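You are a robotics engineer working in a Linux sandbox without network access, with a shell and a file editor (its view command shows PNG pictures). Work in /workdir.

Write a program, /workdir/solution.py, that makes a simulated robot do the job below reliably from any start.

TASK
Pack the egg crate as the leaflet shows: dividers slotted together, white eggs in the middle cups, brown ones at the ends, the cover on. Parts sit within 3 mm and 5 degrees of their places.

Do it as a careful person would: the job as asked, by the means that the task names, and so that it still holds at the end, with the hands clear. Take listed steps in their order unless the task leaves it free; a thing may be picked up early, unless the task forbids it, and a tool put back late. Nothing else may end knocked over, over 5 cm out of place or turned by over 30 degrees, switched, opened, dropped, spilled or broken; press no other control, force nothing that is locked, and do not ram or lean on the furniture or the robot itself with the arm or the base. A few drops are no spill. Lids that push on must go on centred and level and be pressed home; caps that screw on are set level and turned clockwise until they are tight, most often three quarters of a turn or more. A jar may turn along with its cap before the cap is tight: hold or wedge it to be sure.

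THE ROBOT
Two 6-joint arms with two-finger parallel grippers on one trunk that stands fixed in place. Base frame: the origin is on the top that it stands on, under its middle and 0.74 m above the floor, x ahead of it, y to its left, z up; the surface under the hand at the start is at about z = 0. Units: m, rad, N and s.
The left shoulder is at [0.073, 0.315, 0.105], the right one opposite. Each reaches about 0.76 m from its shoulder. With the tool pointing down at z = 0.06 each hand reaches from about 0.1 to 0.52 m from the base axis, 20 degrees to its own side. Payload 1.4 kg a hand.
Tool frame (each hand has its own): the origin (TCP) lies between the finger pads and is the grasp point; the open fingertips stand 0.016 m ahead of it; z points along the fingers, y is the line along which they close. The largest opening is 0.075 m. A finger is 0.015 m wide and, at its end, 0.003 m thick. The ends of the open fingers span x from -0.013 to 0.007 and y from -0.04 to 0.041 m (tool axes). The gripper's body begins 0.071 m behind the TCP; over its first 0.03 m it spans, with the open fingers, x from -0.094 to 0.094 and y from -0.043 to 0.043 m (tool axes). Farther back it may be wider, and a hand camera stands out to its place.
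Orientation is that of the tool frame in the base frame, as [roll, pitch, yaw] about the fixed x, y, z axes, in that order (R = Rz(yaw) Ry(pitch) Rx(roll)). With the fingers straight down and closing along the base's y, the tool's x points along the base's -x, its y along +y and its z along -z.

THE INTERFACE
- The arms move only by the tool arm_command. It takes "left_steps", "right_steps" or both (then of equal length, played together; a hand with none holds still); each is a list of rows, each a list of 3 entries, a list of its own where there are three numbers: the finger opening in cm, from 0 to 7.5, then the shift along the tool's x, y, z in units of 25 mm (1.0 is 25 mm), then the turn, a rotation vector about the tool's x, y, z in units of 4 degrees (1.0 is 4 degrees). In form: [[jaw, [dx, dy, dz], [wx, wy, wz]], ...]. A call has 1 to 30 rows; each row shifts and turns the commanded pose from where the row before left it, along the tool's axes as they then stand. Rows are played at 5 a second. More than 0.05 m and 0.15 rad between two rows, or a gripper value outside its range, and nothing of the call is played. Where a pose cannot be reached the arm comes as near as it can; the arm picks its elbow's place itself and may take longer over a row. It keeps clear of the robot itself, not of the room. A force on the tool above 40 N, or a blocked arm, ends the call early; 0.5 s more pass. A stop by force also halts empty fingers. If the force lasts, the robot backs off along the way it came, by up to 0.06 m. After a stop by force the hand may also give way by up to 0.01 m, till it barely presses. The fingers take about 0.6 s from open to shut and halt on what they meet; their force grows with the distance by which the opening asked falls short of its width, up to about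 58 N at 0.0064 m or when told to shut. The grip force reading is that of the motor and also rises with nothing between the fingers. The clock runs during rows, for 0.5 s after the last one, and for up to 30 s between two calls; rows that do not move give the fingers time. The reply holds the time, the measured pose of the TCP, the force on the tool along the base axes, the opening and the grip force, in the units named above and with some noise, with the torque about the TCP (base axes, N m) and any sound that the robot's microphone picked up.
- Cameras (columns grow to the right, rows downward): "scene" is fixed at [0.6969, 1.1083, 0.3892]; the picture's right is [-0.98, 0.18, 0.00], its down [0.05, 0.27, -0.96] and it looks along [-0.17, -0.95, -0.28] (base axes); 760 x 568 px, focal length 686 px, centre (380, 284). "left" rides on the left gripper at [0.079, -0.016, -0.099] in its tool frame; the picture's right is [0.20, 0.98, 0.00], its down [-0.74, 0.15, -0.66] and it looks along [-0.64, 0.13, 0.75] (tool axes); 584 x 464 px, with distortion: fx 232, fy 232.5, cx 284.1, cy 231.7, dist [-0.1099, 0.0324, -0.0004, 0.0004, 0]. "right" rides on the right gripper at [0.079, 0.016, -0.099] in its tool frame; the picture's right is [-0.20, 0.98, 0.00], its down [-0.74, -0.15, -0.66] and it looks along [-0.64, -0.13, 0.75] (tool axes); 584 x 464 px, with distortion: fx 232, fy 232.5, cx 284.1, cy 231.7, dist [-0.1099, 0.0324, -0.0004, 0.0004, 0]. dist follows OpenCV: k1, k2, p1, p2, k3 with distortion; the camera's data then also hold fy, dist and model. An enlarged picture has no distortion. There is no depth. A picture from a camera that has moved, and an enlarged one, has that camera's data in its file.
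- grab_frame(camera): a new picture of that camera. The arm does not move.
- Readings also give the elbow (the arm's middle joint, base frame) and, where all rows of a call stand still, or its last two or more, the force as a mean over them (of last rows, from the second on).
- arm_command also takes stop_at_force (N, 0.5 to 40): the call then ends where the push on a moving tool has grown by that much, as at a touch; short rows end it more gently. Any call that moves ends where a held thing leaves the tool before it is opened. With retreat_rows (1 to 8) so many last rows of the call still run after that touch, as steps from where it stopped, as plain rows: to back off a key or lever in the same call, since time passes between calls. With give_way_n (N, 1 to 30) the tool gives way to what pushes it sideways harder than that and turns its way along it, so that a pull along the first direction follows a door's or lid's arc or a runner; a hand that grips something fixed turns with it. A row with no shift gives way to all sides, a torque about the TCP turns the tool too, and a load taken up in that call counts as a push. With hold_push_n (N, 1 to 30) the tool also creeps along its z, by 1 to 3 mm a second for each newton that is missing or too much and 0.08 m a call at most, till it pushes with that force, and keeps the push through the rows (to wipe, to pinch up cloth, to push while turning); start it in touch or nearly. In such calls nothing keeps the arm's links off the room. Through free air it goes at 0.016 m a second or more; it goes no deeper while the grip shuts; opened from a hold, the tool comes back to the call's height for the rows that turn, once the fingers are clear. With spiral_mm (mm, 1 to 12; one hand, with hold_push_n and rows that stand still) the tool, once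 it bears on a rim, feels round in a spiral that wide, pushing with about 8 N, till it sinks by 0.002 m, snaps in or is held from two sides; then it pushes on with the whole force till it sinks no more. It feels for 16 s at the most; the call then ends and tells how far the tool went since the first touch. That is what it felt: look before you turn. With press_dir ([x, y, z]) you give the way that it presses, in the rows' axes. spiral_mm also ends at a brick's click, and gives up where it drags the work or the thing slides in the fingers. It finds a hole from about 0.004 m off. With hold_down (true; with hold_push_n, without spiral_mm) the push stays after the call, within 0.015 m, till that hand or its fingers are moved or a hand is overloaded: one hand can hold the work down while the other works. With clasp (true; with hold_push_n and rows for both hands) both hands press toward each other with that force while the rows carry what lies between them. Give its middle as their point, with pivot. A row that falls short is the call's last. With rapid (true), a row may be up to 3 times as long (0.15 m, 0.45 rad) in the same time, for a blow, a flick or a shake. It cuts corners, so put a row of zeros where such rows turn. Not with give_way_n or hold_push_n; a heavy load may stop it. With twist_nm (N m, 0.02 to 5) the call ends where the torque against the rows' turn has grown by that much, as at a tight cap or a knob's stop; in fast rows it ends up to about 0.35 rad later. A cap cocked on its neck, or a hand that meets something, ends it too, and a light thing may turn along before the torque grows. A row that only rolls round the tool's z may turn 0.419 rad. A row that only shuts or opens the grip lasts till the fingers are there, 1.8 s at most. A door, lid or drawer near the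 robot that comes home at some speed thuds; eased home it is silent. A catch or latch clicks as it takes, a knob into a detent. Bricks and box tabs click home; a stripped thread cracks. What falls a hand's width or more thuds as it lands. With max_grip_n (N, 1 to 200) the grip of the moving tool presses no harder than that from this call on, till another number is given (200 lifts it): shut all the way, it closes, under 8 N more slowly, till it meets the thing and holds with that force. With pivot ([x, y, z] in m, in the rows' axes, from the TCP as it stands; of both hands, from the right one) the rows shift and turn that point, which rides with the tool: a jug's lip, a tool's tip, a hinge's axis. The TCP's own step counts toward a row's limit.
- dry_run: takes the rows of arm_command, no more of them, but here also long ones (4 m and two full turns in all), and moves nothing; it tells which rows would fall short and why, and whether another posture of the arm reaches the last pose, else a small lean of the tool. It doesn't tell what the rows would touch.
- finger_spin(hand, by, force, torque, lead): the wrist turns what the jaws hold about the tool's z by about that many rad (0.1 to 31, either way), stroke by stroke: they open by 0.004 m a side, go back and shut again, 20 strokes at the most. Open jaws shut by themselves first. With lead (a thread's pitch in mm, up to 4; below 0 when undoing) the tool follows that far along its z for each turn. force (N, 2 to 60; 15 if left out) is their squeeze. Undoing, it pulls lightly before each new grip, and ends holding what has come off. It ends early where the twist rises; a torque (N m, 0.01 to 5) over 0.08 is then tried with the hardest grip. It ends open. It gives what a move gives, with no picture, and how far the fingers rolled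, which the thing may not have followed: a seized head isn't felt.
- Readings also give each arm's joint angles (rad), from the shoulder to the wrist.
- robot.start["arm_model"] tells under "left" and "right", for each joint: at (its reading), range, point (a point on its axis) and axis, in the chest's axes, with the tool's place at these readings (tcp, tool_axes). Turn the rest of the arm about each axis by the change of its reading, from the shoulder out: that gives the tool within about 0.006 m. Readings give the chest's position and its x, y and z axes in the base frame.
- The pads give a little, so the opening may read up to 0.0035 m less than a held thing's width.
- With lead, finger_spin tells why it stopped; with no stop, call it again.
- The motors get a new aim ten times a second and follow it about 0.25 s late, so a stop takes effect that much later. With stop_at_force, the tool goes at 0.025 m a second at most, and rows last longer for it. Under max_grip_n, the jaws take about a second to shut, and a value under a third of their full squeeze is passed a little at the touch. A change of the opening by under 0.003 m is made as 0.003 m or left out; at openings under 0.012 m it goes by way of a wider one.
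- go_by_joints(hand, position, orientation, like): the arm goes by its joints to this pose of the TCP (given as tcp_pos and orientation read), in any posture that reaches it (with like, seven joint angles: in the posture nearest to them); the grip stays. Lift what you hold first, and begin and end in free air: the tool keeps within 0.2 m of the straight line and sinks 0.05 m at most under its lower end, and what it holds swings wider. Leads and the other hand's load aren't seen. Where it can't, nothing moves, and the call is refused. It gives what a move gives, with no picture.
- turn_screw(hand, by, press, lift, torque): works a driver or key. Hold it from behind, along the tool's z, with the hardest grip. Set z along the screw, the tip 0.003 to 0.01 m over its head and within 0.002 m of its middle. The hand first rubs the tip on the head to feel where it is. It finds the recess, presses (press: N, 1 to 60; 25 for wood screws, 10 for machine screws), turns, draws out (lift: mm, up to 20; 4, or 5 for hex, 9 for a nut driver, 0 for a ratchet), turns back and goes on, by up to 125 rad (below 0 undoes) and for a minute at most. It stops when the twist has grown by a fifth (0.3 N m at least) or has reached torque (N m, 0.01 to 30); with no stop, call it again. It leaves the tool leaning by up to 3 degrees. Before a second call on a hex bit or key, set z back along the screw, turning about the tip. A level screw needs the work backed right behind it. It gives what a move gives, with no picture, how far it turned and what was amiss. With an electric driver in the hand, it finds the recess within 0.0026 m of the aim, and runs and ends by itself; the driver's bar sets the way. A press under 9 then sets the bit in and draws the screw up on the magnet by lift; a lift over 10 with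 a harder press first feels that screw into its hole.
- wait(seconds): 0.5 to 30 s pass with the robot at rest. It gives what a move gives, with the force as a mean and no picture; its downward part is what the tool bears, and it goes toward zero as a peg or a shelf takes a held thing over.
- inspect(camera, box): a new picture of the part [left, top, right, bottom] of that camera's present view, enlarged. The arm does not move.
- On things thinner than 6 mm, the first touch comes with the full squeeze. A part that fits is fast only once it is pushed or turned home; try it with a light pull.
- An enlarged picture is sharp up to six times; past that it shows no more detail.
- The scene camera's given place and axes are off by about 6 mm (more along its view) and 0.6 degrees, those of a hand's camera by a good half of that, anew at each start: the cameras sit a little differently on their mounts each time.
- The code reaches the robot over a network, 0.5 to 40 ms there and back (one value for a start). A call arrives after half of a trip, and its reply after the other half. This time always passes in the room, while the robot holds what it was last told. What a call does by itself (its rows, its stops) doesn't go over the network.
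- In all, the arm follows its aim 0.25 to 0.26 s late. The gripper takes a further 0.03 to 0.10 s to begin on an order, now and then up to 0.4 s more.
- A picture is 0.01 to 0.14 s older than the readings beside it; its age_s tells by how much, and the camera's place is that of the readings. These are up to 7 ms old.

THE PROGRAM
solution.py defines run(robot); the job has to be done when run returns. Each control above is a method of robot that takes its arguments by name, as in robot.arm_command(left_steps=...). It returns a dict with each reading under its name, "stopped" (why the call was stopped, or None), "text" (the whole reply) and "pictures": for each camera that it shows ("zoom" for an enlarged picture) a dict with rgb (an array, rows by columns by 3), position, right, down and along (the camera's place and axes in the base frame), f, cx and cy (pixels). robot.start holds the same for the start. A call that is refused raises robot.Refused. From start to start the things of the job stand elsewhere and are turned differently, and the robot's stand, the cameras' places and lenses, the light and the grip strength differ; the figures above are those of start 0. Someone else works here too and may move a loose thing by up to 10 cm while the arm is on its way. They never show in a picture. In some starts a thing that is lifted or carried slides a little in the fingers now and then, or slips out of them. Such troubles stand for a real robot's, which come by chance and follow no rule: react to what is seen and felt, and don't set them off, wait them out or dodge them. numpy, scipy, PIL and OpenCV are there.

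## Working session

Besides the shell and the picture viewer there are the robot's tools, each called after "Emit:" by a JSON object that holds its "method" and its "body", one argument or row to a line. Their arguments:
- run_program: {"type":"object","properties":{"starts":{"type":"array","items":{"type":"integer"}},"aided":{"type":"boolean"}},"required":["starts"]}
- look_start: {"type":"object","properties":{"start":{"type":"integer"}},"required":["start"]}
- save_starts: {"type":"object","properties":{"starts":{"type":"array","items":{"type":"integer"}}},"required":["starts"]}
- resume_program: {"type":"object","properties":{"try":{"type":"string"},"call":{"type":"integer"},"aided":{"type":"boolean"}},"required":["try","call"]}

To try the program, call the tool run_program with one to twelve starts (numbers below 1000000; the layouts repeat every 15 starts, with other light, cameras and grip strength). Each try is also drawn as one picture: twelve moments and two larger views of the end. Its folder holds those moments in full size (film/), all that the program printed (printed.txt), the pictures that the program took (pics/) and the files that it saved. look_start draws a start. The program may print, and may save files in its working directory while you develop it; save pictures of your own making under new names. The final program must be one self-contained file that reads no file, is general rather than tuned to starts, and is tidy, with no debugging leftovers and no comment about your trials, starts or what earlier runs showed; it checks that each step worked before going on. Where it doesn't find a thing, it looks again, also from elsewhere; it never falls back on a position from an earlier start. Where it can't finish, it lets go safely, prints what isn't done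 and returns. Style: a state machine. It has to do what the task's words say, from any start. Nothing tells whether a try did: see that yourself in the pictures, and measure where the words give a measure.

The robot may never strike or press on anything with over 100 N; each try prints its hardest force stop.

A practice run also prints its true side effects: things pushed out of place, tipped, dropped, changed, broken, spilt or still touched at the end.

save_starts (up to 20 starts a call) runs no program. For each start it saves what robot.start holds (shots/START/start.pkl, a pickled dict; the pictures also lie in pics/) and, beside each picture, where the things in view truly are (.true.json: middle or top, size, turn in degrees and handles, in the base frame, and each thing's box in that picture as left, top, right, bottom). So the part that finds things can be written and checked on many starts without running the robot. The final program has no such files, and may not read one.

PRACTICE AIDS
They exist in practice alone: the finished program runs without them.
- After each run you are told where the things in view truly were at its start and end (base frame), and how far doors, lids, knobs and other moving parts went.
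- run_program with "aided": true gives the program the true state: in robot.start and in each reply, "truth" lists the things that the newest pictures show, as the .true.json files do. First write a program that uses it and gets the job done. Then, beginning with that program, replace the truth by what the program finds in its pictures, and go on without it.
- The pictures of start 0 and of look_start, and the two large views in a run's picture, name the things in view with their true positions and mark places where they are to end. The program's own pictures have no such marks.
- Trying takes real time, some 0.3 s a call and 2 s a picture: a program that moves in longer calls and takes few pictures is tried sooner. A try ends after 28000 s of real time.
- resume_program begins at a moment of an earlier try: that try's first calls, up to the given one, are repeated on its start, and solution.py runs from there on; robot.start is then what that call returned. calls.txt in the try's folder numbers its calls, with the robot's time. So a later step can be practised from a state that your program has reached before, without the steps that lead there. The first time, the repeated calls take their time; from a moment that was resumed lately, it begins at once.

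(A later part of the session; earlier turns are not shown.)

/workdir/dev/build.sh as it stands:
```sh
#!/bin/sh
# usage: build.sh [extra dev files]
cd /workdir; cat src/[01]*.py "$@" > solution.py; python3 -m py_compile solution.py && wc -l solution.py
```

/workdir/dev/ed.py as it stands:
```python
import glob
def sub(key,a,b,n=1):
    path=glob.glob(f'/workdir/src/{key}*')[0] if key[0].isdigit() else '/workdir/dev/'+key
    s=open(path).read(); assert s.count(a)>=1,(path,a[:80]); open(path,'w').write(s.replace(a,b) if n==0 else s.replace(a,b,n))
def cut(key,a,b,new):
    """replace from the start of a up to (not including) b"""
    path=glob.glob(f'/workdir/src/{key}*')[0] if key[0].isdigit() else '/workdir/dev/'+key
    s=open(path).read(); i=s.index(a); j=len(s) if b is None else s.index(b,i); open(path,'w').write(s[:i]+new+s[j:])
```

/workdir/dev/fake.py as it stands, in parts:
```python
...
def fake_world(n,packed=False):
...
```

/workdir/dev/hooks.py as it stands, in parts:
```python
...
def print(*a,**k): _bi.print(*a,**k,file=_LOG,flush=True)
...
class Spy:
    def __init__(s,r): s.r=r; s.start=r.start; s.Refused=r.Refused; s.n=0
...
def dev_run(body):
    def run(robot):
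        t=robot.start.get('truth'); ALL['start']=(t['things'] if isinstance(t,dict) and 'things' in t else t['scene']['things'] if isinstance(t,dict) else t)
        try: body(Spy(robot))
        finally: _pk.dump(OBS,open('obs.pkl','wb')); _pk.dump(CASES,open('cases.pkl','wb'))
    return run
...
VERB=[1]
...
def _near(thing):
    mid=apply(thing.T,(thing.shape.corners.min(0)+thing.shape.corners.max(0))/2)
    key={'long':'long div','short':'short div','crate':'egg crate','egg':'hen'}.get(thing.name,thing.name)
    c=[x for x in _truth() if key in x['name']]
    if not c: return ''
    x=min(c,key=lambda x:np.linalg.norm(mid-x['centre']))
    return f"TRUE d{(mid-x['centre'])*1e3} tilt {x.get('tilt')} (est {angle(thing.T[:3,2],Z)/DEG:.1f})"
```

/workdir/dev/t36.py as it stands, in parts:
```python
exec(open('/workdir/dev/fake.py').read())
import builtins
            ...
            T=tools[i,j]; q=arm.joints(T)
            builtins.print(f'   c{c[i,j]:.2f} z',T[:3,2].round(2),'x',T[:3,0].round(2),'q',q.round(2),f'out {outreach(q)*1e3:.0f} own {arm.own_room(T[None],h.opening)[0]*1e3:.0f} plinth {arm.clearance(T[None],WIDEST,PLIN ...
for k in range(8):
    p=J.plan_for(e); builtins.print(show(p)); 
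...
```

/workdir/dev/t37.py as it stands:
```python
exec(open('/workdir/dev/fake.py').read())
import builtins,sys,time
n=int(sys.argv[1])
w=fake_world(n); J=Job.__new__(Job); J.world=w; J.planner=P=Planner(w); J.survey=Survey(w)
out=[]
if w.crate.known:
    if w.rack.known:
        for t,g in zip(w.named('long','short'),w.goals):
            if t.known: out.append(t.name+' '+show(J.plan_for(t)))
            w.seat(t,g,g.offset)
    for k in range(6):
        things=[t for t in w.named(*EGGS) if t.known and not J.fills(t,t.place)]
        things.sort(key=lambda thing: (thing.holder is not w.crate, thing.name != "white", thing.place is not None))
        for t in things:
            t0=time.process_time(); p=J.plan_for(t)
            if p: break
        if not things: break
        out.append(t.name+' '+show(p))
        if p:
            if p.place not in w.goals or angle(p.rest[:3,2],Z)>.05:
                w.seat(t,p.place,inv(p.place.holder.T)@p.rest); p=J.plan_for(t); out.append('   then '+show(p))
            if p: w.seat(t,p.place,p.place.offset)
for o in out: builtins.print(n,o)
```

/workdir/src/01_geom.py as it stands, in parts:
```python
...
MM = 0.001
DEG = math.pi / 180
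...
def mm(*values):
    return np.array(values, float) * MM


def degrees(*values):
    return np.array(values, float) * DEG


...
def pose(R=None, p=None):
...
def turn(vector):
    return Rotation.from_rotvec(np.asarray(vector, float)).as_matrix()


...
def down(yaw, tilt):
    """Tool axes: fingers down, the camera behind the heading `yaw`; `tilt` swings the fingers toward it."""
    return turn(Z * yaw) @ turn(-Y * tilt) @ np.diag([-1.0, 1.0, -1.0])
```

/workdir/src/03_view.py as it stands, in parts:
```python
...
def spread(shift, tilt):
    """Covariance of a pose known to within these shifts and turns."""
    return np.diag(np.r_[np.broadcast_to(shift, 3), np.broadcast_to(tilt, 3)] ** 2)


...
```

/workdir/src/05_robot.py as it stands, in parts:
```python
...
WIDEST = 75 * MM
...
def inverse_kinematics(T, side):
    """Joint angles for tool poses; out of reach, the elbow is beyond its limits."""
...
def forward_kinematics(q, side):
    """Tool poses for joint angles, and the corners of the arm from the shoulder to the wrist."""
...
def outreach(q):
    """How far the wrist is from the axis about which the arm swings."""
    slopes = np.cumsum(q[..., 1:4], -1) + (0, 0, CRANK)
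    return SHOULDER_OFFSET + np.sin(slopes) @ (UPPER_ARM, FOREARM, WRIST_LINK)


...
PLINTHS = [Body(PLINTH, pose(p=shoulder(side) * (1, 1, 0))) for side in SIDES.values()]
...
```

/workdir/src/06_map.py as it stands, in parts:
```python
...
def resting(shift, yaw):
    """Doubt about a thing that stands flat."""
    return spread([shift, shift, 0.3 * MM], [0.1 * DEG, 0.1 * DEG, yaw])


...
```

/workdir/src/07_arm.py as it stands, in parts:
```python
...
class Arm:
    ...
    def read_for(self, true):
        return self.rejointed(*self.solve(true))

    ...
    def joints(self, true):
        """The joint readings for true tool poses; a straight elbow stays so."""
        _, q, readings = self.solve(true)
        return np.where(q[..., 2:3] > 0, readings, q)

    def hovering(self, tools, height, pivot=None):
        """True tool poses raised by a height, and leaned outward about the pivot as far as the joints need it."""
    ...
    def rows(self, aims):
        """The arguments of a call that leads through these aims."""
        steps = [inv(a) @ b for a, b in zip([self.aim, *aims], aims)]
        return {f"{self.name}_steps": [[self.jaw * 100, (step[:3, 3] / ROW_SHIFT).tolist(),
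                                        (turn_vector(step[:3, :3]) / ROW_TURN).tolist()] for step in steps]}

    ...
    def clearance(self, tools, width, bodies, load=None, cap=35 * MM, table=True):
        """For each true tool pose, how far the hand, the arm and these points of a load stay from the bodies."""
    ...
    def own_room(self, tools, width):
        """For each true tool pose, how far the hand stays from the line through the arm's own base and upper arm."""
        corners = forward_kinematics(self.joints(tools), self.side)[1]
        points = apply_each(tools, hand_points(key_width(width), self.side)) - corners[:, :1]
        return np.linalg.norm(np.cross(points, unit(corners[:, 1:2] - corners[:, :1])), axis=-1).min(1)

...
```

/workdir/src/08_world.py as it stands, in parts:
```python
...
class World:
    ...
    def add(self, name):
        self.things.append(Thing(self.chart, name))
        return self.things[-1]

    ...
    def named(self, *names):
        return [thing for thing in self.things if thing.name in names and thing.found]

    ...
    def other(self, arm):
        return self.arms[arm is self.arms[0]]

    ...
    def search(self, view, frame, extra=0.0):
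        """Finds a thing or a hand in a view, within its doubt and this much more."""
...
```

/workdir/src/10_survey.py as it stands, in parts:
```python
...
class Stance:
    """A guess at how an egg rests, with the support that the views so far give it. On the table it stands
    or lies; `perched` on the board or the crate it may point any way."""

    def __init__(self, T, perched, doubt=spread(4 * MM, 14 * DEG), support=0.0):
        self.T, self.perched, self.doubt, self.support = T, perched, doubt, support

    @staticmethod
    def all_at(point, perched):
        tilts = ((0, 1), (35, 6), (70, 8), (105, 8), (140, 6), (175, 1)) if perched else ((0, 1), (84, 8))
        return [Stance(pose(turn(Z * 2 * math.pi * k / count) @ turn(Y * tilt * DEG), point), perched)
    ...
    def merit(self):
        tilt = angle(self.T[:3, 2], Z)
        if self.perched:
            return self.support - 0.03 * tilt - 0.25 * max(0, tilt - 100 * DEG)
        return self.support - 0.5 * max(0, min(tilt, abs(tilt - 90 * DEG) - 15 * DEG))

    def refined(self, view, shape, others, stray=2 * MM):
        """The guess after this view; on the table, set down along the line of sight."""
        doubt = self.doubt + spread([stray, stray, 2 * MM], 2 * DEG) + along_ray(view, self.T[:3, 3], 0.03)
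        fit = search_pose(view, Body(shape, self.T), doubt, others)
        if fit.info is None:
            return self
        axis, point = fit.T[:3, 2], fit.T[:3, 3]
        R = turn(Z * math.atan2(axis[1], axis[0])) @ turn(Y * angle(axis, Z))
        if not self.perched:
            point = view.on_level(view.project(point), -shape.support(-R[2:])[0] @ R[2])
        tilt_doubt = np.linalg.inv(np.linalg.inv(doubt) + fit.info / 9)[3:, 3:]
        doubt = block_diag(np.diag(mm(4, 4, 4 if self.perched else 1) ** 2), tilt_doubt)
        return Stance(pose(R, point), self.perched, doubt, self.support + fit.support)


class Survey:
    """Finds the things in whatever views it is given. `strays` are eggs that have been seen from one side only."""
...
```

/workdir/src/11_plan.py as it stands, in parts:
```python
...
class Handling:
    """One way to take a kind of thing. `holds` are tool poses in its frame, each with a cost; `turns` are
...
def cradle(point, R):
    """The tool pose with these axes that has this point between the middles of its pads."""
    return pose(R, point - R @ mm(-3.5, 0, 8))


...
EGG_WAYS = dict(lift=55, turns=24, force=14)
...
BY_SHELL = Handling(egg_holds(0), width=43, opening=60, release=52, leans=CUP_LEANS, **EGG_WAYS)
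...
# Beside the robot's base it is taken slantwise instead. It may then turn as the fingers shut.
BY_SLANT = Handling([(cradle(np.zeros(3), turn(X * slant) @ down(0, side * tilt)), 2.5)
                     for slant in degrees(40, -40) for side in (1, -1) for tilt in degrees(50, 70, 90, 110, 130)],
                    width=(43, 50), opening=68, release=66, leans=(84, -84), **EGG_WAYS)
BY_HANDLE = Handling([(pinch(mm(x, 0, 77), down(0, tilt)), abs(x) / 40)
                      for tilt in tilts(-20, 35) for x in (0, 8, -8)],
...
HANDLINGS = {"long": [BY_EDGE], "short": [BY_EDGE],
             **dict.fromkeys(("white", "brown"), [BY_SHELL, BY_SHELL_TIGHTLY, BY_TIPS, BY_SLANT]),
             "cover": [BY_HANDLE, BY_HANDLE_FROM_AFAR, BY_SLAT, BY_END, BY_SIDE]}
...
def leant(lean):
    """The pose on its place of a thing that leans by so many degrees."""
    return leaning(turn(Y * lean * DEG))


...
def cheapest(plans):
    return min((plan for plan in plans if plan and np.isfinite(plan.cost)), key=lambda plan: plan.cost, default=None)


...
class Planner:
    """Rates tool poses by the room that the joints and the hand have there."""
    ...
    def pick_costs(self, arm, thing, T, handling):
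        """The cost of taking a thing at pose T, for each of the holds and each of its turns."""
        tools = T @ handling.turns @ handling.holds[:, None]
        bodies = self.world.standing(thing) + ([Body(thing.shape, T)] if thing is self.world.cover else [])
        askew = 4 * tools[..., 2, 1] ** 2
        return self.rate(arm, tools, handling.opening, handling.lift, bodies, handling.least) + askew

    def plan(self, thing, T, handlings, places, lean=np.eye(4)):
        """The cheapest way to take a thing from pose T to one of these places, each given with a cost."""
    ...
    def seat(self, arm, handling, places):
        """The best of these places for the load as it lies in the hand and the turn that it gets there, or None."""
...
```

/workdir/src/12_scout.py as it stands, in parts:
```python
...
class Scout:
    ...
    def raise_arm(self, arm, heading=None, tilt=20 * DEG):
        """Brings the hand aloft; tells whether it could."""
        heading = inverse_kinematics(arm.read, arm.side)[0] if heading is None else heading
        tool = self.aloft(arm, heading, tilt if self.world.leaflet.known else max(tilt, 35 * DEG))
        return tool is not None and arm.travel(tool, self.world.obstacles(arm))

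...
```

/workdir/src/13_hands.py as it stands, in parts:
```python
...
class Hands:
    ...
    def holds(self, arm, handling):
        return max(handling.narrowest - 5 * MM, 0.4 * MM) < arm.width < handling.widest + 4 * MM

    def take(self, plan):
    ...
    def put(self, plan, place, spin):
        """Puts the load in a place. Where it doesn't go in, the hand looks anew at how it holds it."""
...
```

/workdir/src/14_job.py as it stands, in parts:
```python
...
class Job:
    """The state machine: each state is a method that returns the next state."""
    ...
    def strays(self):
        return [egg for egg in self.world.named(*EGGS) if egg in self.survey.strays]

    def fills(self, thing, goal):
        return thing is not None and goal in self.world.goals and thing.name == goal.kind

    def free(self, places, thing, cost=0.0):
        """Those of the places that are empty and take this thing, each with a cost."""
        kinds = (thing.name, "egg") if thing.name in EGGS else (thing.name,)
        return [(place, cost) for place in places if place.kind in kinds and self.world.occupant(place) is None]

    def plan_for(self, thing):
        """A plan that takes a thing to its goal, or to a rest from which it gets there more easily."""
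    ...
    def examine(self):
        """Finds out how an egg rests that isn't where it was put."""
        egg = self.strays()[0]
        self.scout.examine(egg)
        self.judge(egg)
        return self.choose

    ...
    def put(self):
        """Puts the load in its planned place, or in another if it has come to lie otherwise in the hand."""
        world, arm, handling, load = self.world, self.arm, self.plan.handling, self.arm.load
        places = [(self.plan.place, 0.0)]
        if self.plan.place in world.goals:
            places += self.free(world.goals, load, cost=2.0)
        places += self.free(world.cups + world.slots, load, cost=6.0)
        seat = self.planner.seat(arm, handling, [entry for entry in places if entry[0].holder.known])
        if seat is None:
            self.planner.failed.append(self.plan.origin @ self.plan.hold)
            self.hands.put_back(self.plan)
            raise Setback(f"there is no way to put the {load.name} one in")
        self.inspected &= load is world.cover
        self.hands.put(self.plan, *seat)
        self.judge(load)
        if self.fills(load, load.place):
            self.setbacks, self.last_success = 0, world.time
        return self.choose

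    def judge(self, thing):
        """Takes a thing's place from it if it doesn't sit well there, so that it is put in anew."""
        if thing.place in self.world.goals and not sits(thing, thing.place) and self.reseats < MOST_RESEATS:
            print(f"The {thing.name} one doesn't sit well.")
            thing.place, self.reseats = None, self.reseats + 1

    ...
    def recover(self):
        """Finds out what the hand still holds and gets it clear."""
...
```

```bash
cd /workdir && cat > dev/t38.py <<'E'
exec(open('/workdir/dev/fake.py').read())
import builtins
w=fake_world(3,2); J=Job.__new__(Job); J.world=w; J.planner=P=Planner(w); J.survey=Survey(w)
B=w.named('brown'); e=B[0]
for b,xy in zip(B[1:],((0.211,0.015),(0.211,0.125),(0.156,0.07))):
    c=min(w.cups,key=lambda c:np.linalg.norm(c.T[:2,3]-xy)); w.seat(b,c,c.offset)
e.put(Table,pose(turn(Z*45*DEG)@turn(Y*84*DEG),mm(30,-159,21.3)),resting(1e-3,.01))
for sl in (15,25,35,45,60,75):
  h=Handling([(cradle(np.zeros(3), turn(X * slant) @ down(0, side * tilt)), 2.5) for slant in degrees(sl, -sl) for side in (1, -1) for tilt in np.arange(30,151,10)*DEG],width=(43, 50), opening=68, release=66, leans=(84, -84), **EGG_WAYS)
  for arm in w.arms:
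        c=P.pick_costs(arm,e,e.T,h); tools=e.T@h.turns@h.holds[:,None]
        ok=np.argwhere(np.isfinite(c)); builtins.print(sl,arm.name,len(ok))
        for i,j in sorted(ok,key=lambda ij:c[tuple(ij)])[:3]:
            T=tools[i,j]; q=arm.joints(T)
            builtins.print(f'   c{c[i,j]:.2f} z',T[:3,2].round(2),'x',T[:3,0].round(2),'q',q.round(2),f'out {outreach(q)*1e3:.0f} own {arm.own_room(T[None],h.opening)[0]*1e3:.0f} plinth {arm.clearance(T[None],WIDEST,PLINTHS,table=False)[0]*1e3:.0f}')
E
python3 dev/t38.py; sed -n 108,126p src/05_robot.py; grep -n "def hovering" -A22 src/07_arm.py
```

```text
15 left 11
   c2.05 z [-0.33 -0.61 -0.72] x [ 0.38  0.61 -0.7 ] q [-1.53  0.33  1.72  0.12 -0.38  0.43] out 378 own 254 plinth 1
   c4.15 z [-0.45 -0.49 -0.75] x [ 0.23  0.74 -0.63] q [-1.47  0.45  1.52  0.37 -0.54  0.35] out 407 own 253 plinth -2
   c5.97 z [-0.35 -0.41 -0.84] x [ 0.82  0.31 -0.49] q [-1.57  0.43  1.48  0.52 -0.38  1.05] out 402 own 256 plinth -11
15 right 42
   c1.58 z [-0.01 -0.08 -1.  ] x [-0.5  -0.86  0.07] q [ 1.6  -0.23  2.18  1.01  0.03  0.55] out 190 own 72 plinth -1
   c2.83 z [-0.35 -0.21 -0.92] x [-0.38 -0.86  0.34] q [1.35 0.01 2.1  1.08 0.32 0.18] out 218 own 55 plinth 0
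   c3.15 z [-0.28 -0.05 -0.96] x [-0.43 -0.89  0.17] q [ 1.38 -0.19  2.2   0.99  0.28  0.26] out 191 own 55 plinth -2
25 left 13
   c7.00 z [-0.4  -0.3  -0.87] x [ 0.87  0.19 -0.46] q [-1.56  0.5   1.35  0.69 -0.43  1.24] out 414 own 251 plinth -13
   c7.24 z [-0.54 -0.33 -0.77] x [ 0.78  0.13 -0.61] q [-1.49  0.48  1.42  0.61 -0.62  1.28] out 409 own 244 plinth -13
   c7.26 z [-0.54 -0.33 -0.77] x [-0.78 -0.13  0.61] q [-1.33  0.59  1.47  0.58 -0.67 -1.67] out 409 own 243 plinth -13
25 right 42
   c1.41 z [ 0.31  0.05 -0.95] x [-0.31 -0.94 -0.15] q [ 1.96 -0.26  2.19  1.02 -0.3   0.74] out 185 own 78 plinth 3
   c1.48 z [ 0.07  0.07 -0.99] x [-0.34 -0.94 -0.09] q [ 1.73 -0.38  2.25  0.95 -0.07  0.51] out 169 own 62 plinth -1
   c2.47 z [ 0.36  0.21 -0.91] x [-0.25 -0.92 -0.32] q [ 2.09 -0.38  2.27  0.98 -0.42  0.84] out 163 own 66 plinth 0
35 left 14
   c7.78 z [-0.26 -0.18 -0.95] x [ 0.96  0.09 -0.28] q [-1.62  0.59  1.17  0.92 -0.27  1.37] out 432 own 237 plinth -13
   c7.92 z [-0.42 -0.2  -0.89] x [-0.9  -0.06  0.44] q [-1.38  0.65  1.24  0.87 -0.49 -1.52] out 431 own 230 plinth -13
   c7.98 z [-0.57 -0.2  -0.8 ] x [ 0.81  0.03 -0.59] q [-1.48  0.59  1.23  0.87 -0.64  1.5 ] out 427 own 220 plinth -13
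35 right 40
   c2.06 z [ 0.04 -0.1  -0.99] x [-0.18 -0.98  0.09] q [ 1.71 -0.17  2.14  1.02 -0.01  0.32] out 201 own 54 plinth 12
   c2.38 z [ 0.28  0.06 -0.96] x [-0.15 -0.98 -0.11] q [ 1.97 -0.26  2.19  1.   -0.27  0.57] out 186 own 65 plinth 8
   c3.17 z [ 0.07  0.07 -0.99] x [-0.17 -0.98 -0.09] q [ 1.77 -0.36  2.24  0.95 -0.07  0.37] out 172 own 50 plinth 7
45 left 10
   c6.65 z [ 0.08 -0.29 -0.95] x [ 0.99 -0.06  0.11] q [-1.77  0.52  1.33  0.75  0.12  1.46] out 416 own 245 plinth -13
   c7.19 z [ 0.25 -0.29 -0.92] x [-0.96  0.01 -0.27] q [-1.65  0.49  1.35  0.76  0.26 -1.56] out 411 own 244 plinth -13
   c7.38 z [ 0.08 -0.29 -0.95] x [-0.99  0.06 -0.11] q [-1.58  0.5   1.34  0.75  0.07 -1.49] out 412 own 249 plinth -13
45 right 50
   c6.50 z [ 0.42 -0.11 -0.9 ] x [0.91 0.02 0.42] q [ 2.29  0.01  2.11  1.13 -0.23 -0.81] out 212 own 77 plinth -14
   c6.53 z [ 0.57 -0.1  -0.82] x [0.82 0.04 0.57] q [ 2.37  0.17  2.07  1.18 -0.32 -0.7 ] out 227 own 84 plinth -14
   c6.63 z [ 0.08 -0.29 -0.95] x [ 0.99 -0.06  0.11] q [ 1.98 -0.06  2.08  1.16  0.05 -1.1 ] out 211 own 81 plinth -13
60 left 5
   c6.86 z [ 0.1  -0.2  -0.97] x [ 0.94 -0.3   0.16] q [-1.77  0.57  1.25  0.88  0.12  1.7 ] out 421 own 243 plinth -14
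   c7.42 z [-0.21 -0.19 -0.96] x [ 0.9  -0.42 -0.11] q [-1.64  0.51  1.32  0.84 -0.22  1.9 ] out 410 own 225 plinth -12
   c7.81 z [-0.06 -0.15 -0.99] x [ 0.94 -0.33 -0.01] q [-1.7   0.58  1.2   0.95 -0.06  1.77] out 424 own 234 plinth -13
60 right 51
   c6.23 z [ 0.41 -0.15 -0.9 ] x [ 0.87 -0.23  0.44] q [ 2.22  0.07  2.07  1.14 -0.22 -0.6 ] out 224 own 83 plinth -14
   c6.37 z [ 0.25 -0.11 -0.96] x [ 0.93 -0.26  0.28] q [ 2.14 -0.1   2.13  1.08 -0.14 -0.71] out 204 own 74 plinth -14
   c6.51 z [-0.21 -0.19 -0.96] x [ 0.9  -0.42 -0.11] q [ 1.72 -0.18  2.14  1.09  0.26 -1.02] out 194 own 71 plinth -12
75 left 8
   c2.54 z [ 0.4  -0.4  -0.83] x [-0.34  0.77 -0.54] q [-1.77  0.55  1.28  0.68  0.47 -0.59] out 429 own 243 plinth 10
   c2.91 z [ 0.42 -0.29 -0.86] x [-0.37  0.81 -0.45] q [-1.76  0.66  1.08  0.9   0.47 -0.64] out 450 own 224 plinth 8
   c3.39 z [ 0.35 -0.47 -0.81] x [-0.67  0.48 -0.57] q [-1.73  0.43  1.49  0.5   0.42 -0.96] out 402 own 257 plinth -2
75 right 27
   c3.69 z [-0.01 -0.03 -1.  ] x [ 0.85 -0.53  0.01] q [ 1.92 -0.3   2.21  1.    0.03 -0.66] out 179 own 62 plinth -6
   c4.02 z [-0.12 -0.02 -0.99] x [ 0.82 -0.57 -0.08] q [ 1.81 -0.34  2.23  0.99  0.14 -0.72] out 173 own 60 plinth -7
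   c4.54 z [ 0.11 -0.02 -0.99] x [ 0.85 -0.51  0.1 ] q [ 2.03 -0.25  2.2   1.   -0.07 -0.58] out 186 own 59 plinth -7
    return shape.box(mm(82, 106), mm(-14, 14) - side * 16 * MM, mm(-130, -103), HAND, 0)


@functools.lru_cache(maxsize=64)
def hand_points(width, side):
    """Points over the gripper's surface, closest at the fingertips."""
    points = []
    for z in mm(16, 11, 5, -2, -11, -24, -37, -50.7):
        x0, x1, y0, y1 = (np.interp(-z, -FINGER_LEVELS[:, 0], FINGER_LEVELS[:, k]) for k in range(1, 5))
        points += [(x, s * (width / 2 + y), z) for x in np.linspace(x0, x1, 4) for y in (y0, y1) for s in (-1, 1)]
    ys = np.linspace(-1, 1, 5)
    points += itertools.product(np.linspace(-90, 14, 5) * MM, ys * (width / 2 + 28 * MM), mm(-54, -72))
    points += itertools.product(np.linspace(-94, 14, 3) * MM, ys[::2] * 48 * MM, mm(-74, -98))
    points += itertools.product(mm(-124, -65, -4), mm(-42, 42), mm(-134, -200))
    points += itertools.product(mm(20, 50, 76, 94, 112), mm(-19, 0, 19) - side * 16 * MM, mm(-134, -92))
    return np.array(points)


def limb(a, b, radius):
114:    def hovering(self, tools, height, pivot=None):
115-        """True tool poses raised by a height, and leaned outward about the pivot as far as the joints need it."""
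116-        def strained(T):
117-            q = self.joints(T)
118-            return (slack(q) < 0.05) | (q[:, 2] < STRETCHED)
119-
120-        tools = pose(p=Z * height) @ tools.reshape(-1, 4, 4)
121-        pivots = tools[:, :3, 3] if pivot is None else np.tile(pivot + Z * height, (len(tools), 1))
122-        return leaned(tools, pivots, self.side, strained, np.arange(1.5 * DEG, height * 0.25 * DEG / MM, 1.5 * DEG))
123-
124-    def drift(self):
125-        """The part of the hand's error that goes with the posture is forgotten as the arm moves on."""
126-        way = distance_between(self.last_seen, self.read)
127-        if way > 0.3 * MM:
128-            share = math.exp(-0.5 * (way / 0.22) ** 2)
129-            self.varying.value = between(np.eye(4), self.varying.value, share)
130-            self.chart.fade(self.varying, share, (1 - share ** 2) * POSTURE_DOUBT + PLAY)
131-            self.last_seen = self.read
132-
133-    def loosen(self, doubt):
134-        self.chart.fade(self.varying, 1, doubt)
135-
136-    def body(self):
```

```bash
cd /workdir && python3 - <<'E'
exec(open('/workdir/dev/ed.py').read())
cut('11','BY_SLANT = Handling(','BY_HANDLE = Handling(','''BY_SLANT = Handling([(cradle(np.zeros(3), turn(X * slant) @ down(0, side * tilt)), 1.5) for side in (1, -1)
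                     for slant in degrees(25, -25, 35, -35, 75, -75) for tilt in degrees(75, 90, 105)],
                    width=(43, 57), opening=70, release=68, leans=(84, -84), **EGG_WAYS)
''')
sub('14','''        self.hands.put(self.plan, *seat)
''','''        self.hands.put(self.plan, *seat)
        if handling is BY_SLANT:
            self.survey.strays.add(load)
''')
sub('10','''    def __init__(self, T, perched, doubt=spread(4 * MM, 14 * DEG), support=0.0):
        self.T, self.perched, self.doubt, self.support = T, perched, doubt, support
''','''    def __init__(self, T, perched, doubt=spread(4 * MM, 14 * DEG), support=0.0, edges=0):
        self.T, self.perched, self.doubt, self.support, self.edges = T, perched, doubt, support, edges
''')
sub('10','return self.support - 0.5 * max(0, min(tilt,','return self.support + 0.003 * self.edges - 0.5 * max(0, min(tilt,')
sub('10','doubt, self.support + fit.support)','doubt, self.support + fit.support, self.edges + fit.count)')
sub('10','''with the support that the views so far give it. On the table it stands
    or lies; `perched` on the board or the crate it may point any way."""''','''with the support and the edge points that the views so far give it.
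    On the table it stands or lies; `perched` on the board or the crate it may point any way."""''')
E
awk 'length>120' src/*.py; grep -n "Stance" src/*.py; sed -i 's/\[:5\]/[:4]/' dev/t36.py; time python3 dev/t36.py | grep -v "^   c.*plinth -" 
cat > dev/exp23.py <<'E'
SAVE[:]=[0]; VERB[0]=0
def _hn(h): return [k for k,v in globals().items() if v is h and k.startswith("BY")][0]
def _body(robot):
    J=Job(robot); w=J.world; P=J.planner
    J.search()
    e=min(w.named('brown'),key=lambda e:np.linalg.norm(e.at-(0.03,-0.159,0.02)))
    if e in J.survey.strays: J.scout.examine(e)
    print('EGG',e.at*1e3,e.T[:3,2])
    L,R=w.arms
    for arm in (L,R):
        o=w.other(arm)
        J.scout.raise_arm(o,o.side*60*DEG); J.scout.raise_arm(arm,-arm.side*(50 if arm is R else 60)*DEG)
        for h in (BY_SHELL,BY_SLANT):
            c=P.pick_costs(arm,e,e.T,h); tools=e.T@h.turns@h.holds[:,None]
            ok=sorted(np.argwhere(np.isfinite(c)),key=lambda ij:c[tuple(ij)])[:3 if h is BY_SHELL else 7]
            for i,j in ok:
                T=tools[i,j]; arm.jaw=h.opening
                hs=(120,55,40,27,15,8,4,0,-3)
                aims=[arm.read_for(arm.hovering(T,x*MM)[0]) for x in hs]
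                q0,q1=inverse_kinematics(arm.read,arm.side),inverse_kinematics(aims[0],arm.side)
                pre=list(forward_kinematics(np.linspace(q0,q1,9)[1:-1],arm.side)[0])
                try: t=robot.dry_run(**arm.rows(pre+aims))['text']
                except Exception as x: t=str(x)
                q=arm.joints(T)
                print(f'DRY {arm.name} {_hn(h)} c{c[i,j]:.2f} z{T[:3,2]} x{T[:3,0]} out {outreach(q)*1e3:.0f} own {arm.own_room(T[None],h.opening)[0]*1e3:.0f} plinth {arm.clearance(T[None],WIDEST,PLINTHS,table=False)[0]*1e3:.0f} ::',t.replace('\n',' ')[:200])
    for k in range(9):
        try:
            if e in J.survey.strays: J.scout.examine(e); J.judge(e); print('EXAM',e.at*1e3,e.T[:3,2],_near(e))
            if J.fills(e,e.place) or not e.found: break
            if e.holder is Table:
                keep=HANDLINGS['brown']; goals=J.free(w.goals,e); rests=J.free(w.cups,e)+goals
                plans=[P.plan(e,e.T,[BY_SLANT],rests,leant(l)) for l in (84,-84)]
                p=cheapest(plans)
            else: p=J.plan_for(e)
            J.plan=p; T=e.T@p.hold
            print('PLAN',p.arm.name,_hn(p.handling),f'{p.cost:.2f}',T[:3,2],T[:3,0],p.place.kind,p.place.T[:3,3]*1e3)
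            J.take(); J.put()
        except Setback as x:
            print('SETBACK',x); J.recover()
            if J.arm.load: J.put()
run=dev_run(_body)
E
sh dev/build.sh dev/hooks.py dev/job.py dev/exp23.py
```

```text
src/10_survey.py:29:class Stance:
src/10_survey.py:39:        return [Stance(pose(turn(Z * 2 * math.pi * k / count) @ turn(Y * tilt * DEG), point), perched)
src/10_survey.py:61:        return Stance(pose(R, point), self.perched, doubt, self.support + fit.support, self.edges + fit.count)
src/10_survey.py:236:        guesses = [guess.refined(view, SHAPES[kind], others) for guess in Stance.all_at(point, holder is not Table)]
src/12_scout.py:114:        guesses = Stance.all_at(egg.at, holder is not Table)
left BY_SHELL 3
left BY_SHELL_TIGHTLY 8
left BY_TIPS 0
left BY_SLANT 11
   c2.52 z [ 0.36 -0.33 -0.87] x [-0.38  0.8  -0.46] q [-1.75  0.61  1.16  0.81  0.41 -0.6 ] out 441 own 233 plinth 10
   c2.92 z [ 0.42 -0.29 -0.86] x [-0.37  0.81 -0.45] q [-1.76  0.66  1.08  0.9   0.47 -0.64] out 450 own 224 plinth 8
right BY_SHELL 26
right BY_SHELL_TIGHTLY 37
right BY_TIPS 0
right BY_SLANT 46
   c1.95 z [ 0.34  0.13 -0.93] x [-0.28 -0.93 -0.24] q [ 2.03 -0.32  2.23  1.   -0.35  0.79] out 174 own 72 plinth 1
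   c2.62 z [ 0.3   0.15 -0.94] x [-0.12 -0.97 -0.19] q [ 2.02 -0.33  2.24  0.97 -0.32  0.6 ] out 173 own 59 plinth 7
   c3.17 z [ 0.07  0.07 -0.99] x [-0.17 -0.98 -0.09] q [ 1.77 -0.36  2.24  0.95 -0.07  0.37] out 172 own 50 plinth 7
right BY_SHELL c4.89 tilt 34 hold [-8.378  0.     5.961] -> brown [470.67   97.358] 70
left BY_SHELL c4.96 tilt 37 hold [-3.746  1.004 11.323] -> brown [455.33  230.642] 70
right BY_SHELL c5.02 tilt 14 hold [-8.715  0.     2.947] -> egg [155.846 -40.154] -135
right BY_SHELL c6.01 tilt 15 hold [-8.197  2.196  1.442] -> egg [155.846 -40.154] -135
right BY_SHELL c6.32 tilt 37 hold [-8.093  2.168  5.961] -> brown [470.67   97.358] 70
right BY_SLANT c6.32 tilt 6 hold [-8.    -1.479 -3.172] -> egg [155.846 -40.154] -135
right BY_SHELL c6.32 tilt 37 hold [-8.093 -2.168  5.961] -> brown [470.67   97.358] 70
right BY_SLANT c7.25 tilt 21 hold [-7.185 -0.46  -4.941] -> egg [155.846 -40.154] -135
2855 solution.py
real	1m10.902s
user	1m9.218s
sys	0m0.040s
```

Emit:
{"method": "run_program", "body": {
  "starts": [108],
  "aided": true
}}

```text
start 108: the program ran to its end; ended at 171 s after 143 calls; force stops 0; side effects: none; picture: runs/082_start108/film.png
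truly, at the start (base frame, m): egg crate middle [0.463, 0.164, 0.014], turned 70.0 degrees; long divider middle [0.583, 0.435, 0.019], turned -135.0 degrees; short divider middle [0.52, 0.499, 0.019], turned -135.0 degrees; short divider middle [0.552, 0.467, 0.019], turned -135.0 degrees; brown hen egg middle [0.211, 0.015, 0.038], turned -135.0 degrees; white hen egg middle [0.267, 0.07, 0.038], turned -135.0 degrees; brown hen egg middle [0.03, -0.159, 0.021], turned -45.0 degrees; brown hen egg middle [0.211, 0.125, 0.038], turned -135.0 degrees; white hen egg middle [0.101, 0.015, 0.038], turned -135.0 degrees; brown hen egg middle [0.156, 0.07, 0.038], turned -135.0 degrees; crate cover middle [0.803, 0.331, 0.047], turned 13.0 degrees; leaflet middle [0.544, -0.077, 0.133], turned -135.0 degrees
truly, at the end (base frame, m): egg crate middle [0.463, 0.164, 0.014], turned 70.0 degrees; long divider middle [0.583, 0.435, 0.019], turned -135.0 degrees; short divider middle [0.52, 0.499, 0.019], turned -135.0 degrees; short divider middle [0.552, 0.467, 0.019], turned -135.0 degrees; brown hen egg middle [0.211, 0.015, 0.038], turned -135.0 degrees; white hen egg middle [0.267, 0.07, 0.038], turned -135.0 degrees; brown hen egg middle [0.455, 0.231, 0.041], turned -163.0 degrees; brown hen egg middle [0.211, 0.125, 0.038], turned -135.0 degrees; white hen egg middle [0.101, 0.015, 0.038], turned -135.0 degrees; brown hen egg middle [0.156, 0.07, 0.038], turned -135.0 degrees; crate cover middle [0.803, 0.331, 0.047], turned 13.0 degrees; leaflet middle [0.544, -0.077, 0.133], turned -135.0 degrees
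```

```bash
cd /workdir; grep -E "^(EGG|DRY|PLAN|SETBACK|EXAM|==)|grip|TRUE|!!" runs/082_start108/log.txt | grep -v "^   !! .*would" | cut -c1-260
```

```text
== search call None cpu 0
EGG [  45.53 -160.5    21.24] [0.73 0.68 0.08]
DRY left BY_SHELL c4.27 z[-0.29 -0.54 -0.79] x[ 0.71  0.43 -0.56] out 378 own 257 plinth -6 :: left hand would fall short: row 12, 13, 14, 15, 16 (row 12: the arm would meet the robot's body; short by 0.013 m and 0.0 rad; no clear posture reaches the last pose
DRY left BY_SHELL c5.50 z[-0.16 -0.46 -0.87] x[ 0.75  0.52 -0.41] out 395 own 254 plinth -7 :: left hand would fall short: row 8, 9, 10, 11, 12, 13, 14, 15, 16 (row 8: the arm would meet the other arm; short by 0.03 m and 0.105 rad; no clear posture reaches th
DRY left BY_SLANT c9.05 z[-0.02 -0.21 -0.98] x[ 0.96  0.27 -0.07] out 432 own 234 plinth -16 :: left hand would fall short: row 7, 8, 9, 10, 11, 12, 13, 14, 15, 16 (row 7: the arm would meet the other arm; short by 0.036 m and 0.175 rad; no clear posture reach
DRY left BY_SLANT c9.09 z[-0.03 -0.17 -0.99] x[ 0.99  0.1  -0.04] out 433 own 234 plinth -16 :: left hand would fall short: row 7, 8, 9, 10, 11, 12, 13, 14, 15, 16 (row 7: the arm would meet the other arm; short by 0.033 m and 0.157 rad; no clear posture reach
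DRY left BY_SLANT c9.18 z[-0.02 -0.21 -0.98] x[-0.96 -0.27  0.07] out 409 own 245 plinth -15 :: left hand would fall short: row 8, 11, 12, 13, 14, 15, 16 (row 8: the arm would meet the other arm; short by 0.017 m and 0.07 rad; no clear posture reaches the last
DRY left BY_SLANT c9.36 z[ 0.23 -0.14 -0.96] x[-0.97 -0.14 -0.21] out 426 own 225 plinth -16 :: left hand would fall short: row 7, 8, 9, 10, 11, 12, 13, 14, 15, 16 (row 7: the arm would meet the other arm; short by 0.019 m and 0.052 rad; no clear posture reach
DRY left BY_SLANT c9.76 z[ 0.23 -0.14 -0.96] x[-0.93 -0.31 -0.18] out 419 own 217 plinth -16 :: left hand would fall short: row 7, 8, 9, 10, 11, 12, 13, 14, 15, 16 (row 7: the arm would meet the other arm; short by 0.008 m and 0.035 rad; no clear posture reach
DRY left BY_SLANT c10.11 z[ 0.23 -0.14 -0.96] x[0.93 0.31 0.18] out 454 own 210 plinth -19 :: left hand would fall short: row 6, 7, 8, 9, 10, 11, 12, 13, 14, 15, 16 (row 6: the arm would meet the other arm; short by 0.006 m and 0.035 rad; no clear posture reac
DRY left BY_SLANT c10.18 z[ 0.47 -0.09 -0.87] x[-0.87 -0.18 -0.45] out 436 own 194 plinth -17 :: left hand would fall short: row 7, 8, 9, 10, 11, 12, 13, 14, 15, 16 (row 7: the arm would meet the other arm; short by 0.026 m and 0.087 rad; no clear posture reac
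DRY right BY_SHELL c3.26 z[-0.19 -0.18 -0.96] x[-0.7  -0.66  0.27] out 208 own 81 plinth -8 :: right hand would fall short: row 10, 11, 12, 13, 14, 15, 16 (row 10: the arm would meet the robot's body; short by 0.004 m and 0.0 rad; no clear posture reaches the 
DRY right BY_SHELL c3.70 z[-0.31 -0.29 -0.9 ] x[-0.66 -0.62  0.43] out 230 own 94 plinth -8 :: right hand would fall short: row 10, 11, 12, 13, 14, 15, 16 (row 10: the arm would meet the robot's body; short by 0.004 m and 0.0 rad; no clear posture reaches the 
DRY right BY_SHELL c4.03 z[ 0.1  -0.25 -0.96] x[-0.76 -0.65  0.09] out 213 own 84 plinth -8 :: right hand would fall short: row 11, 12, 13, 14, 15, 16 (row 11: the arm would meet the robot's body; short by 0.007 m and 0.0 rad; no clear posture reaches the last
DRY right BY_SLANT c1.93 z[-0.04 -0.19 -0.98] x[-0.37 -0.91  0.19] out 210 own 63 plinth 2 :: every row is in reach
DRY right BY_SLANT c2.36 z[ 0.33  0.11 -0.94] x[-0.31 -0.93 -0.21] out 169 own 68 plinth -1 :: right hand would fall short: row 16 (row 16: the arm would meet the robot's body; short by 0.003 m and 0.0 rad; no clear posture reaches the last pose from here; it 
DRY right BY_SLANT c2.41 z[ 0.06  0.05 -1.  ] x[-0.37 -0.93 -0.07] out 169 own 58 plinth -2 :: every row is in reach
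DRY right BY_SLANT c3.61 z[ 0.28  0.12 -0.95] x[-0.16 -0.97 -0.17] out 169 own 49 plinth 5 :: every row is in reach
DRY right BY_SLANT c6.48 z[ 0.15  0.29 -0.94] x[-0.34 -0.88 -0.33] out 128 own 43 plinth -6 :: right hand would fall short: row 13, 14, 15, 16 (row 13: the arm would meet the robot's body; short by 0.008 m and 0.0 rad; no clear posture reaches the last pose fr
DRY right BY_SLANT c7.63 z[-0.02 -0.21 -0.98] x[-0.96 -0.27  0.07] out 190 own 68 plinth -15 :: right hand would fall short: row 11, 12, 13, 14, 15, 16 (row 11: the arm would meet the robot's body; short by 0.011 m and 0.0 rad; no clear posture reaches the las
DRY right BY_SLANT c7.75 z[-0.03 -0.17 -0.99] x[-0.99 -0.1   0.04] out 177 own 61 plinth -15 :: right hand would fall short: row 11, 12, 13, 14, 15, 16 (row 11: the arm would meet the robot's body; short by 0.011 m and 0.0 rad; no clear posture reaches the las
PLAN right BY_SLANT 3.90 [-0.04 -0.19 -0.98] [-0.37 -0.91  0.19] egg [167.85 -40.08  38.24]
== take call 54 cpu 22
   GLANCE 85.4 -> TRUE d[12.14 -0.38  0.24] tilt 84 (est 84.5)
SETBACK the right arm finds no free way
== recover call 59 cpu 23
PLAN right BY_SLANT 3.99 [ 0.34  0.11 -0.93] [-0.31 -0.92 -0.22] egg [166.06 -40.34  38.25]
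== take call 60 cpu 24
   GLANCE 84.6 -> TRUE d[ 7.48 -0.92 -0.07] tilt 84 (est 84.1)
SETBACK the right arm finds no free way
== recover call 65 cpu 24
PLAN right BY_SLANT 4.89 [ 0.07  0.07 -0.99] [-0.36 -0.93 -0.09] egg [164.95 -40.38  38.25]
== take call 66 cpu 25
   GLANCE 84.2 -> TRUE d[ 6.08 -1.07 -0.13] tilt 84 (est 84.1)
SETBACK the right arm finds no free way
== recover call 71 cpu 26
PLAN right BY_SLANT 6.42 [ 0.01 -0.18 -0.98] [-0.2  -0.96  0.17] egg [165.34 -40.67  38.25]
== take call 72 cpu 26
   GLANCE 84.2 -> TRUE d[ 6.53 -1.49 -0.13] tilt 84 (est 84.0)
      grip (0, 14) -> 45.8
    brown TRUE d[ 6.56 -1.76 -0.81] tilt 84 (est 85.2)
== put call 83 cpu 27
   GLANCE 84.0 -> TRUE d[ 6.92 -0.99  0.81] tilt 83 (est 84.4)
      grip (np.float64(0.068),) -> 67.8
    brown TRUE d[ 5.88  2.3  -3.53] tilt 68 (est 106.3)
EXAM [162.28 -35.17  38.4 ] [0.   0.92 0.39] TRUE d[ 6.28  1.83 -0.6 ] tilt 68 (est 67.1)
PLAN left BY_SHELL 1.31 [-0.   -0.46 -0.89] [ 0.    0.89 -0.46] brown [460.33 229.58  40.79]
== take call 111 cpu 39
   GLANCE 67.1 -> TRUE d[6.7  1.06 0.92] tilt 68 (est 67.4)
      grip (0, 14) -> 41.6
    brown TRUE d[ 6.95 -0.02  0.24] tilt 67 (est 67.5)
== put call 126 cpu 42
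   GLANCE 0.4 -> TRUE d[5.54 0.26 2.37] tilt 1 (est 0.4)
      grip (np.float64(0.052000000000000005),) -> 51.6
    brown TRUE d[ 5.62 -1.12 -0.29] tilt 2 (est 1.8)
```

View /workdir/runs/082_start108/film.png

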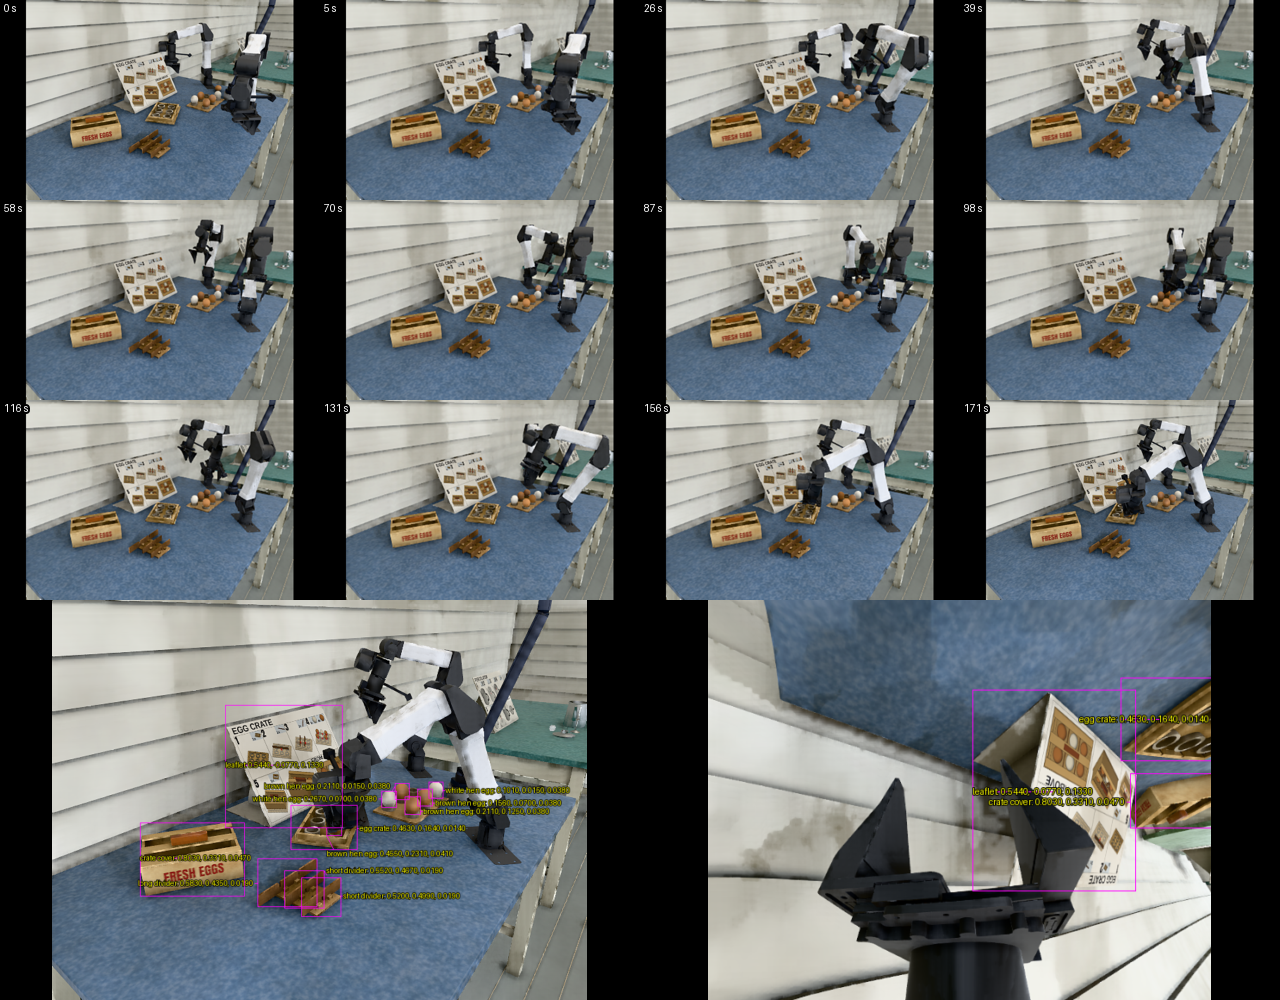

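```bash
cd /workdir && python3 - <<'E'
exec(open('/workdir/dev/ed.py').read())
sub('11','for slant in degrees(25, -25, 35, -35, 75, -75) for tilt in degrees(75, 90, 105)],','for slant in degrees(35, -35, 75, -75) for tilt in degrees(70, 80, 90, 100, 110)],')
E
sed -i 's/range(8)/range(7)/' dev/t36.py; (python3 dev/t36.py | grep -v "^   c.*plinth -" > /tmp/t36.txt &) ; (for i in 0 1 2 4 5 6 7 8 9 10 11 12 13 14; do python3 dev/t37.py $i > /tmp/new_$i.txt 2>&1; diff /tmp/old_$i.txt /tmp/new_$i.txt; done); sleep 2; cat /tmp/t36.txt; awk 'length>120' src/*.py; sh dev/build.sh; python3 -m pyflakes solution.py 2>/dev/null | head; diff bak/sol_075.py solution.py
```

```text
left BY_SHELL 3
left BY_SHELL_TIGHTLY 8
left BY_TIPS 0
left BY_SLANT 12
   c2.54 z [ 0.4  -0.4  -0.83] x [-0.34  0.77 -0.54] q [-1.77  0.55  1.28  0.68  0.47 -0.59] out 429 own 243 plinth 10
   c2.92 z [ 0.42 -0.29 -0.86] x [-0.37  0.81 -0.45] q [-1.76  0.66  1.08  0.9   0.47 -0.64] out 450 own 224 plinth 8
right BY_SHELL 26
right BY_SHELL_TIGHTLY 37
right BY_TIPS 0
right BY_SLANT 41
   c2.06 z [ 0.04 -0.1  -0.99] x [-0.18 -0.98  0.09] q [ 1.71 -0.17  2.14  1.02 -0.01  0.32] out 201 own 54 plinth 12
   c2.38 z [ 0.28  0.06 -0.96] x [-0.15 -0.98 -0.11] q [ 1.97 -0.26  2.19  1.   -0.27  0.57] out 186 own 65 plinth 8
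   c3.17 z [ 0.07  0.07 -0.99] x [-0.17 -0.98 -0.09] q [ 1.77 -0.36  2.24  0.95 -0.07  0.37] out 172 own 50 plinth 7
   c3.58 z [ 0.31  0.23 -0.92] x [-0.1  -0.96 -0.27] q [ 2.08 -0.41  2.29  0.95 -0.37  0.64] out 161 own 53 plinth 5
right BY_SHELL c4.89 tilt 34 hold [-8.378  0.     5.961] -> brown [470.67   97.358] 70
left BY_SHELL c4.96 tilt 37 hold [-3.746  1.004 11.323] -> brown [455.33  230.642] 70
right BY_SHELL c5.02 tilt 14 hold [-8.715  0.     2.947] -> egg [155.846 -40.154] -135
right BY_SHELL c6.01 tilt 15 hold [-8.197  2.196  1.442] -> egg [155.846 -40.154] -135
right BY_SHELL c6.32 tilt 37 hold [-8.093  2.168  5.961] -> brown [470.67   97.358] 70
right BY_SHELL c6.32 tilt 37 hold [-8.093 -2.168  5.961] -> brown [470.67   97.358] 70
right BY_SLANT c6.96 tilt 6 hold [-8.486 -1.18  -1.686] -> egg [155.846 -40.154] -135
2642 solution.py
766c766
< # The robot keeps its hands out of about this room over the plate that each arm stands on.
---
> # The robot keeps its hands, taken as wide open, out of about this room over the plate that each arm stands on.
1529,1530c1529,1530
<     """A guess at how an egg rests, with the support that the views so far give it. On the table it stands
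<     or lies; `perched` on the board or the crate it may point any way."""
---
>     """A guess at how an egg rests, with the support and the edge points that the views so far give it.
>     On the table it stands or lies; `perched` on the board or the crate it may point any way."""
1532,1533c1532,1533
<     def __init__(self, T, perched, doubt=spread(4 * MM, 14 * DEG), support=0.0):
<         self.T, self.perched, self.doubt, self.support = T, perched, doubt, support
---
>     def __init__(self, T, perched, doubt=spread(4 * MM, 14 * DEG), support=0.0, edges=0):
>         self.T, self.perched, self.doubt, self.support, self.edges = T, perched, doubt, support, edges
1546c1546
<         return self.support - 0.5 * max(0, min(tilt, abs(tilt - 90 * DEG) - 15 * DEG))
---
>         return self.support + 0.003 * self.edges - 0.5 * max(0, min(tilt, abs(tilt - 90 * DEG) - 15 * DEG))
1560c1560
<         return Stance(pose(R, point), self.perched, doubt, self.support + fit.support)
---
>         return Stance(pose(R, point), self.perched, doubt, self.support + fit.support, self.edges + fit.count)
1748,1749c1748,1749
<     In mm are given: its `width` between the fingers, their `opening` before the grip and at its `release`,
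<     the `lift` that frees it and the `least` room for the hand."""
---
>     In mm are given: its `width` between the fingers or the range of that, their `opening` before the grip
>     and at its `release`, the `lift` that frees it and the `least` room for the hand."""
1754c1754,1755
<         self.width, self.opening, self.release, self.lift, self.least = mm(width, opening, release, lift, least)
---
>         self.narrowest, self.widest = np.broadcast_to(width, 2) * MM
>         self.opening, self.release, self.lift, self.least = mm(opening, release, lift, least)
1789a1791,1794
> # Beside the robot's base it is taken slantwise instead. It may then turn as the fingers shut.
> BY_SLANT = Handling([(cradle(np.zeros(3), turn(X * slant) @ down(0, side * tilt)), 1.5) for side in (1, -1)
>                      for slant in degrees(35, -35, 75, -75) for tilt in degrees(70, 80, 90, 100, 110)],
>                     width=(43, 57), opening=70, release=68, leans=(84, -84), **EGG_WAYS)
1807c1812
<              "white": [BY_SHELL, BY_SHELL_TIGHTLY, BY_TIPS], "brown": [BY_SHELL, BY_SHELL_TIGHTLY, BY_TIPS],
---
>              **dict.fromkeys(("white", "brown"), [BY_SHELL, BY_SHELL_TIGHTLY, BY_TIPS, BY_SLANT]),
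1867c1872
<             cost[some] -= 0.4 / MM * arm.clearance(tools[some], width, PLINTHS, cap=0.0, table=False)
---
>             cost[some] -= 0.4 / MM * arm.clearance(tools[some], WIDEST, PLINTHS, cap=0.0, table=False)
2276c2281
<         return max(handling.width - 5 * MM, 0.4 * MM) < arm.width < handling.width + 4 * MM
---
>         return max(handling.narrowest - 5 * MM, 0.4 * MM) < arm.width < handling.widest + 4 * MM
2568a2574,2575
>         if handling is BY_SLANT:
>             self.survey.strays.add(load)
```

```bash
cd /workdir && cp solution.py bak/sol_083.py && cp -r src bak/src_083 && md5sum solution.py
```

```text
6fe761c599f8e3c8c1d27380047bf728  solution.py
```

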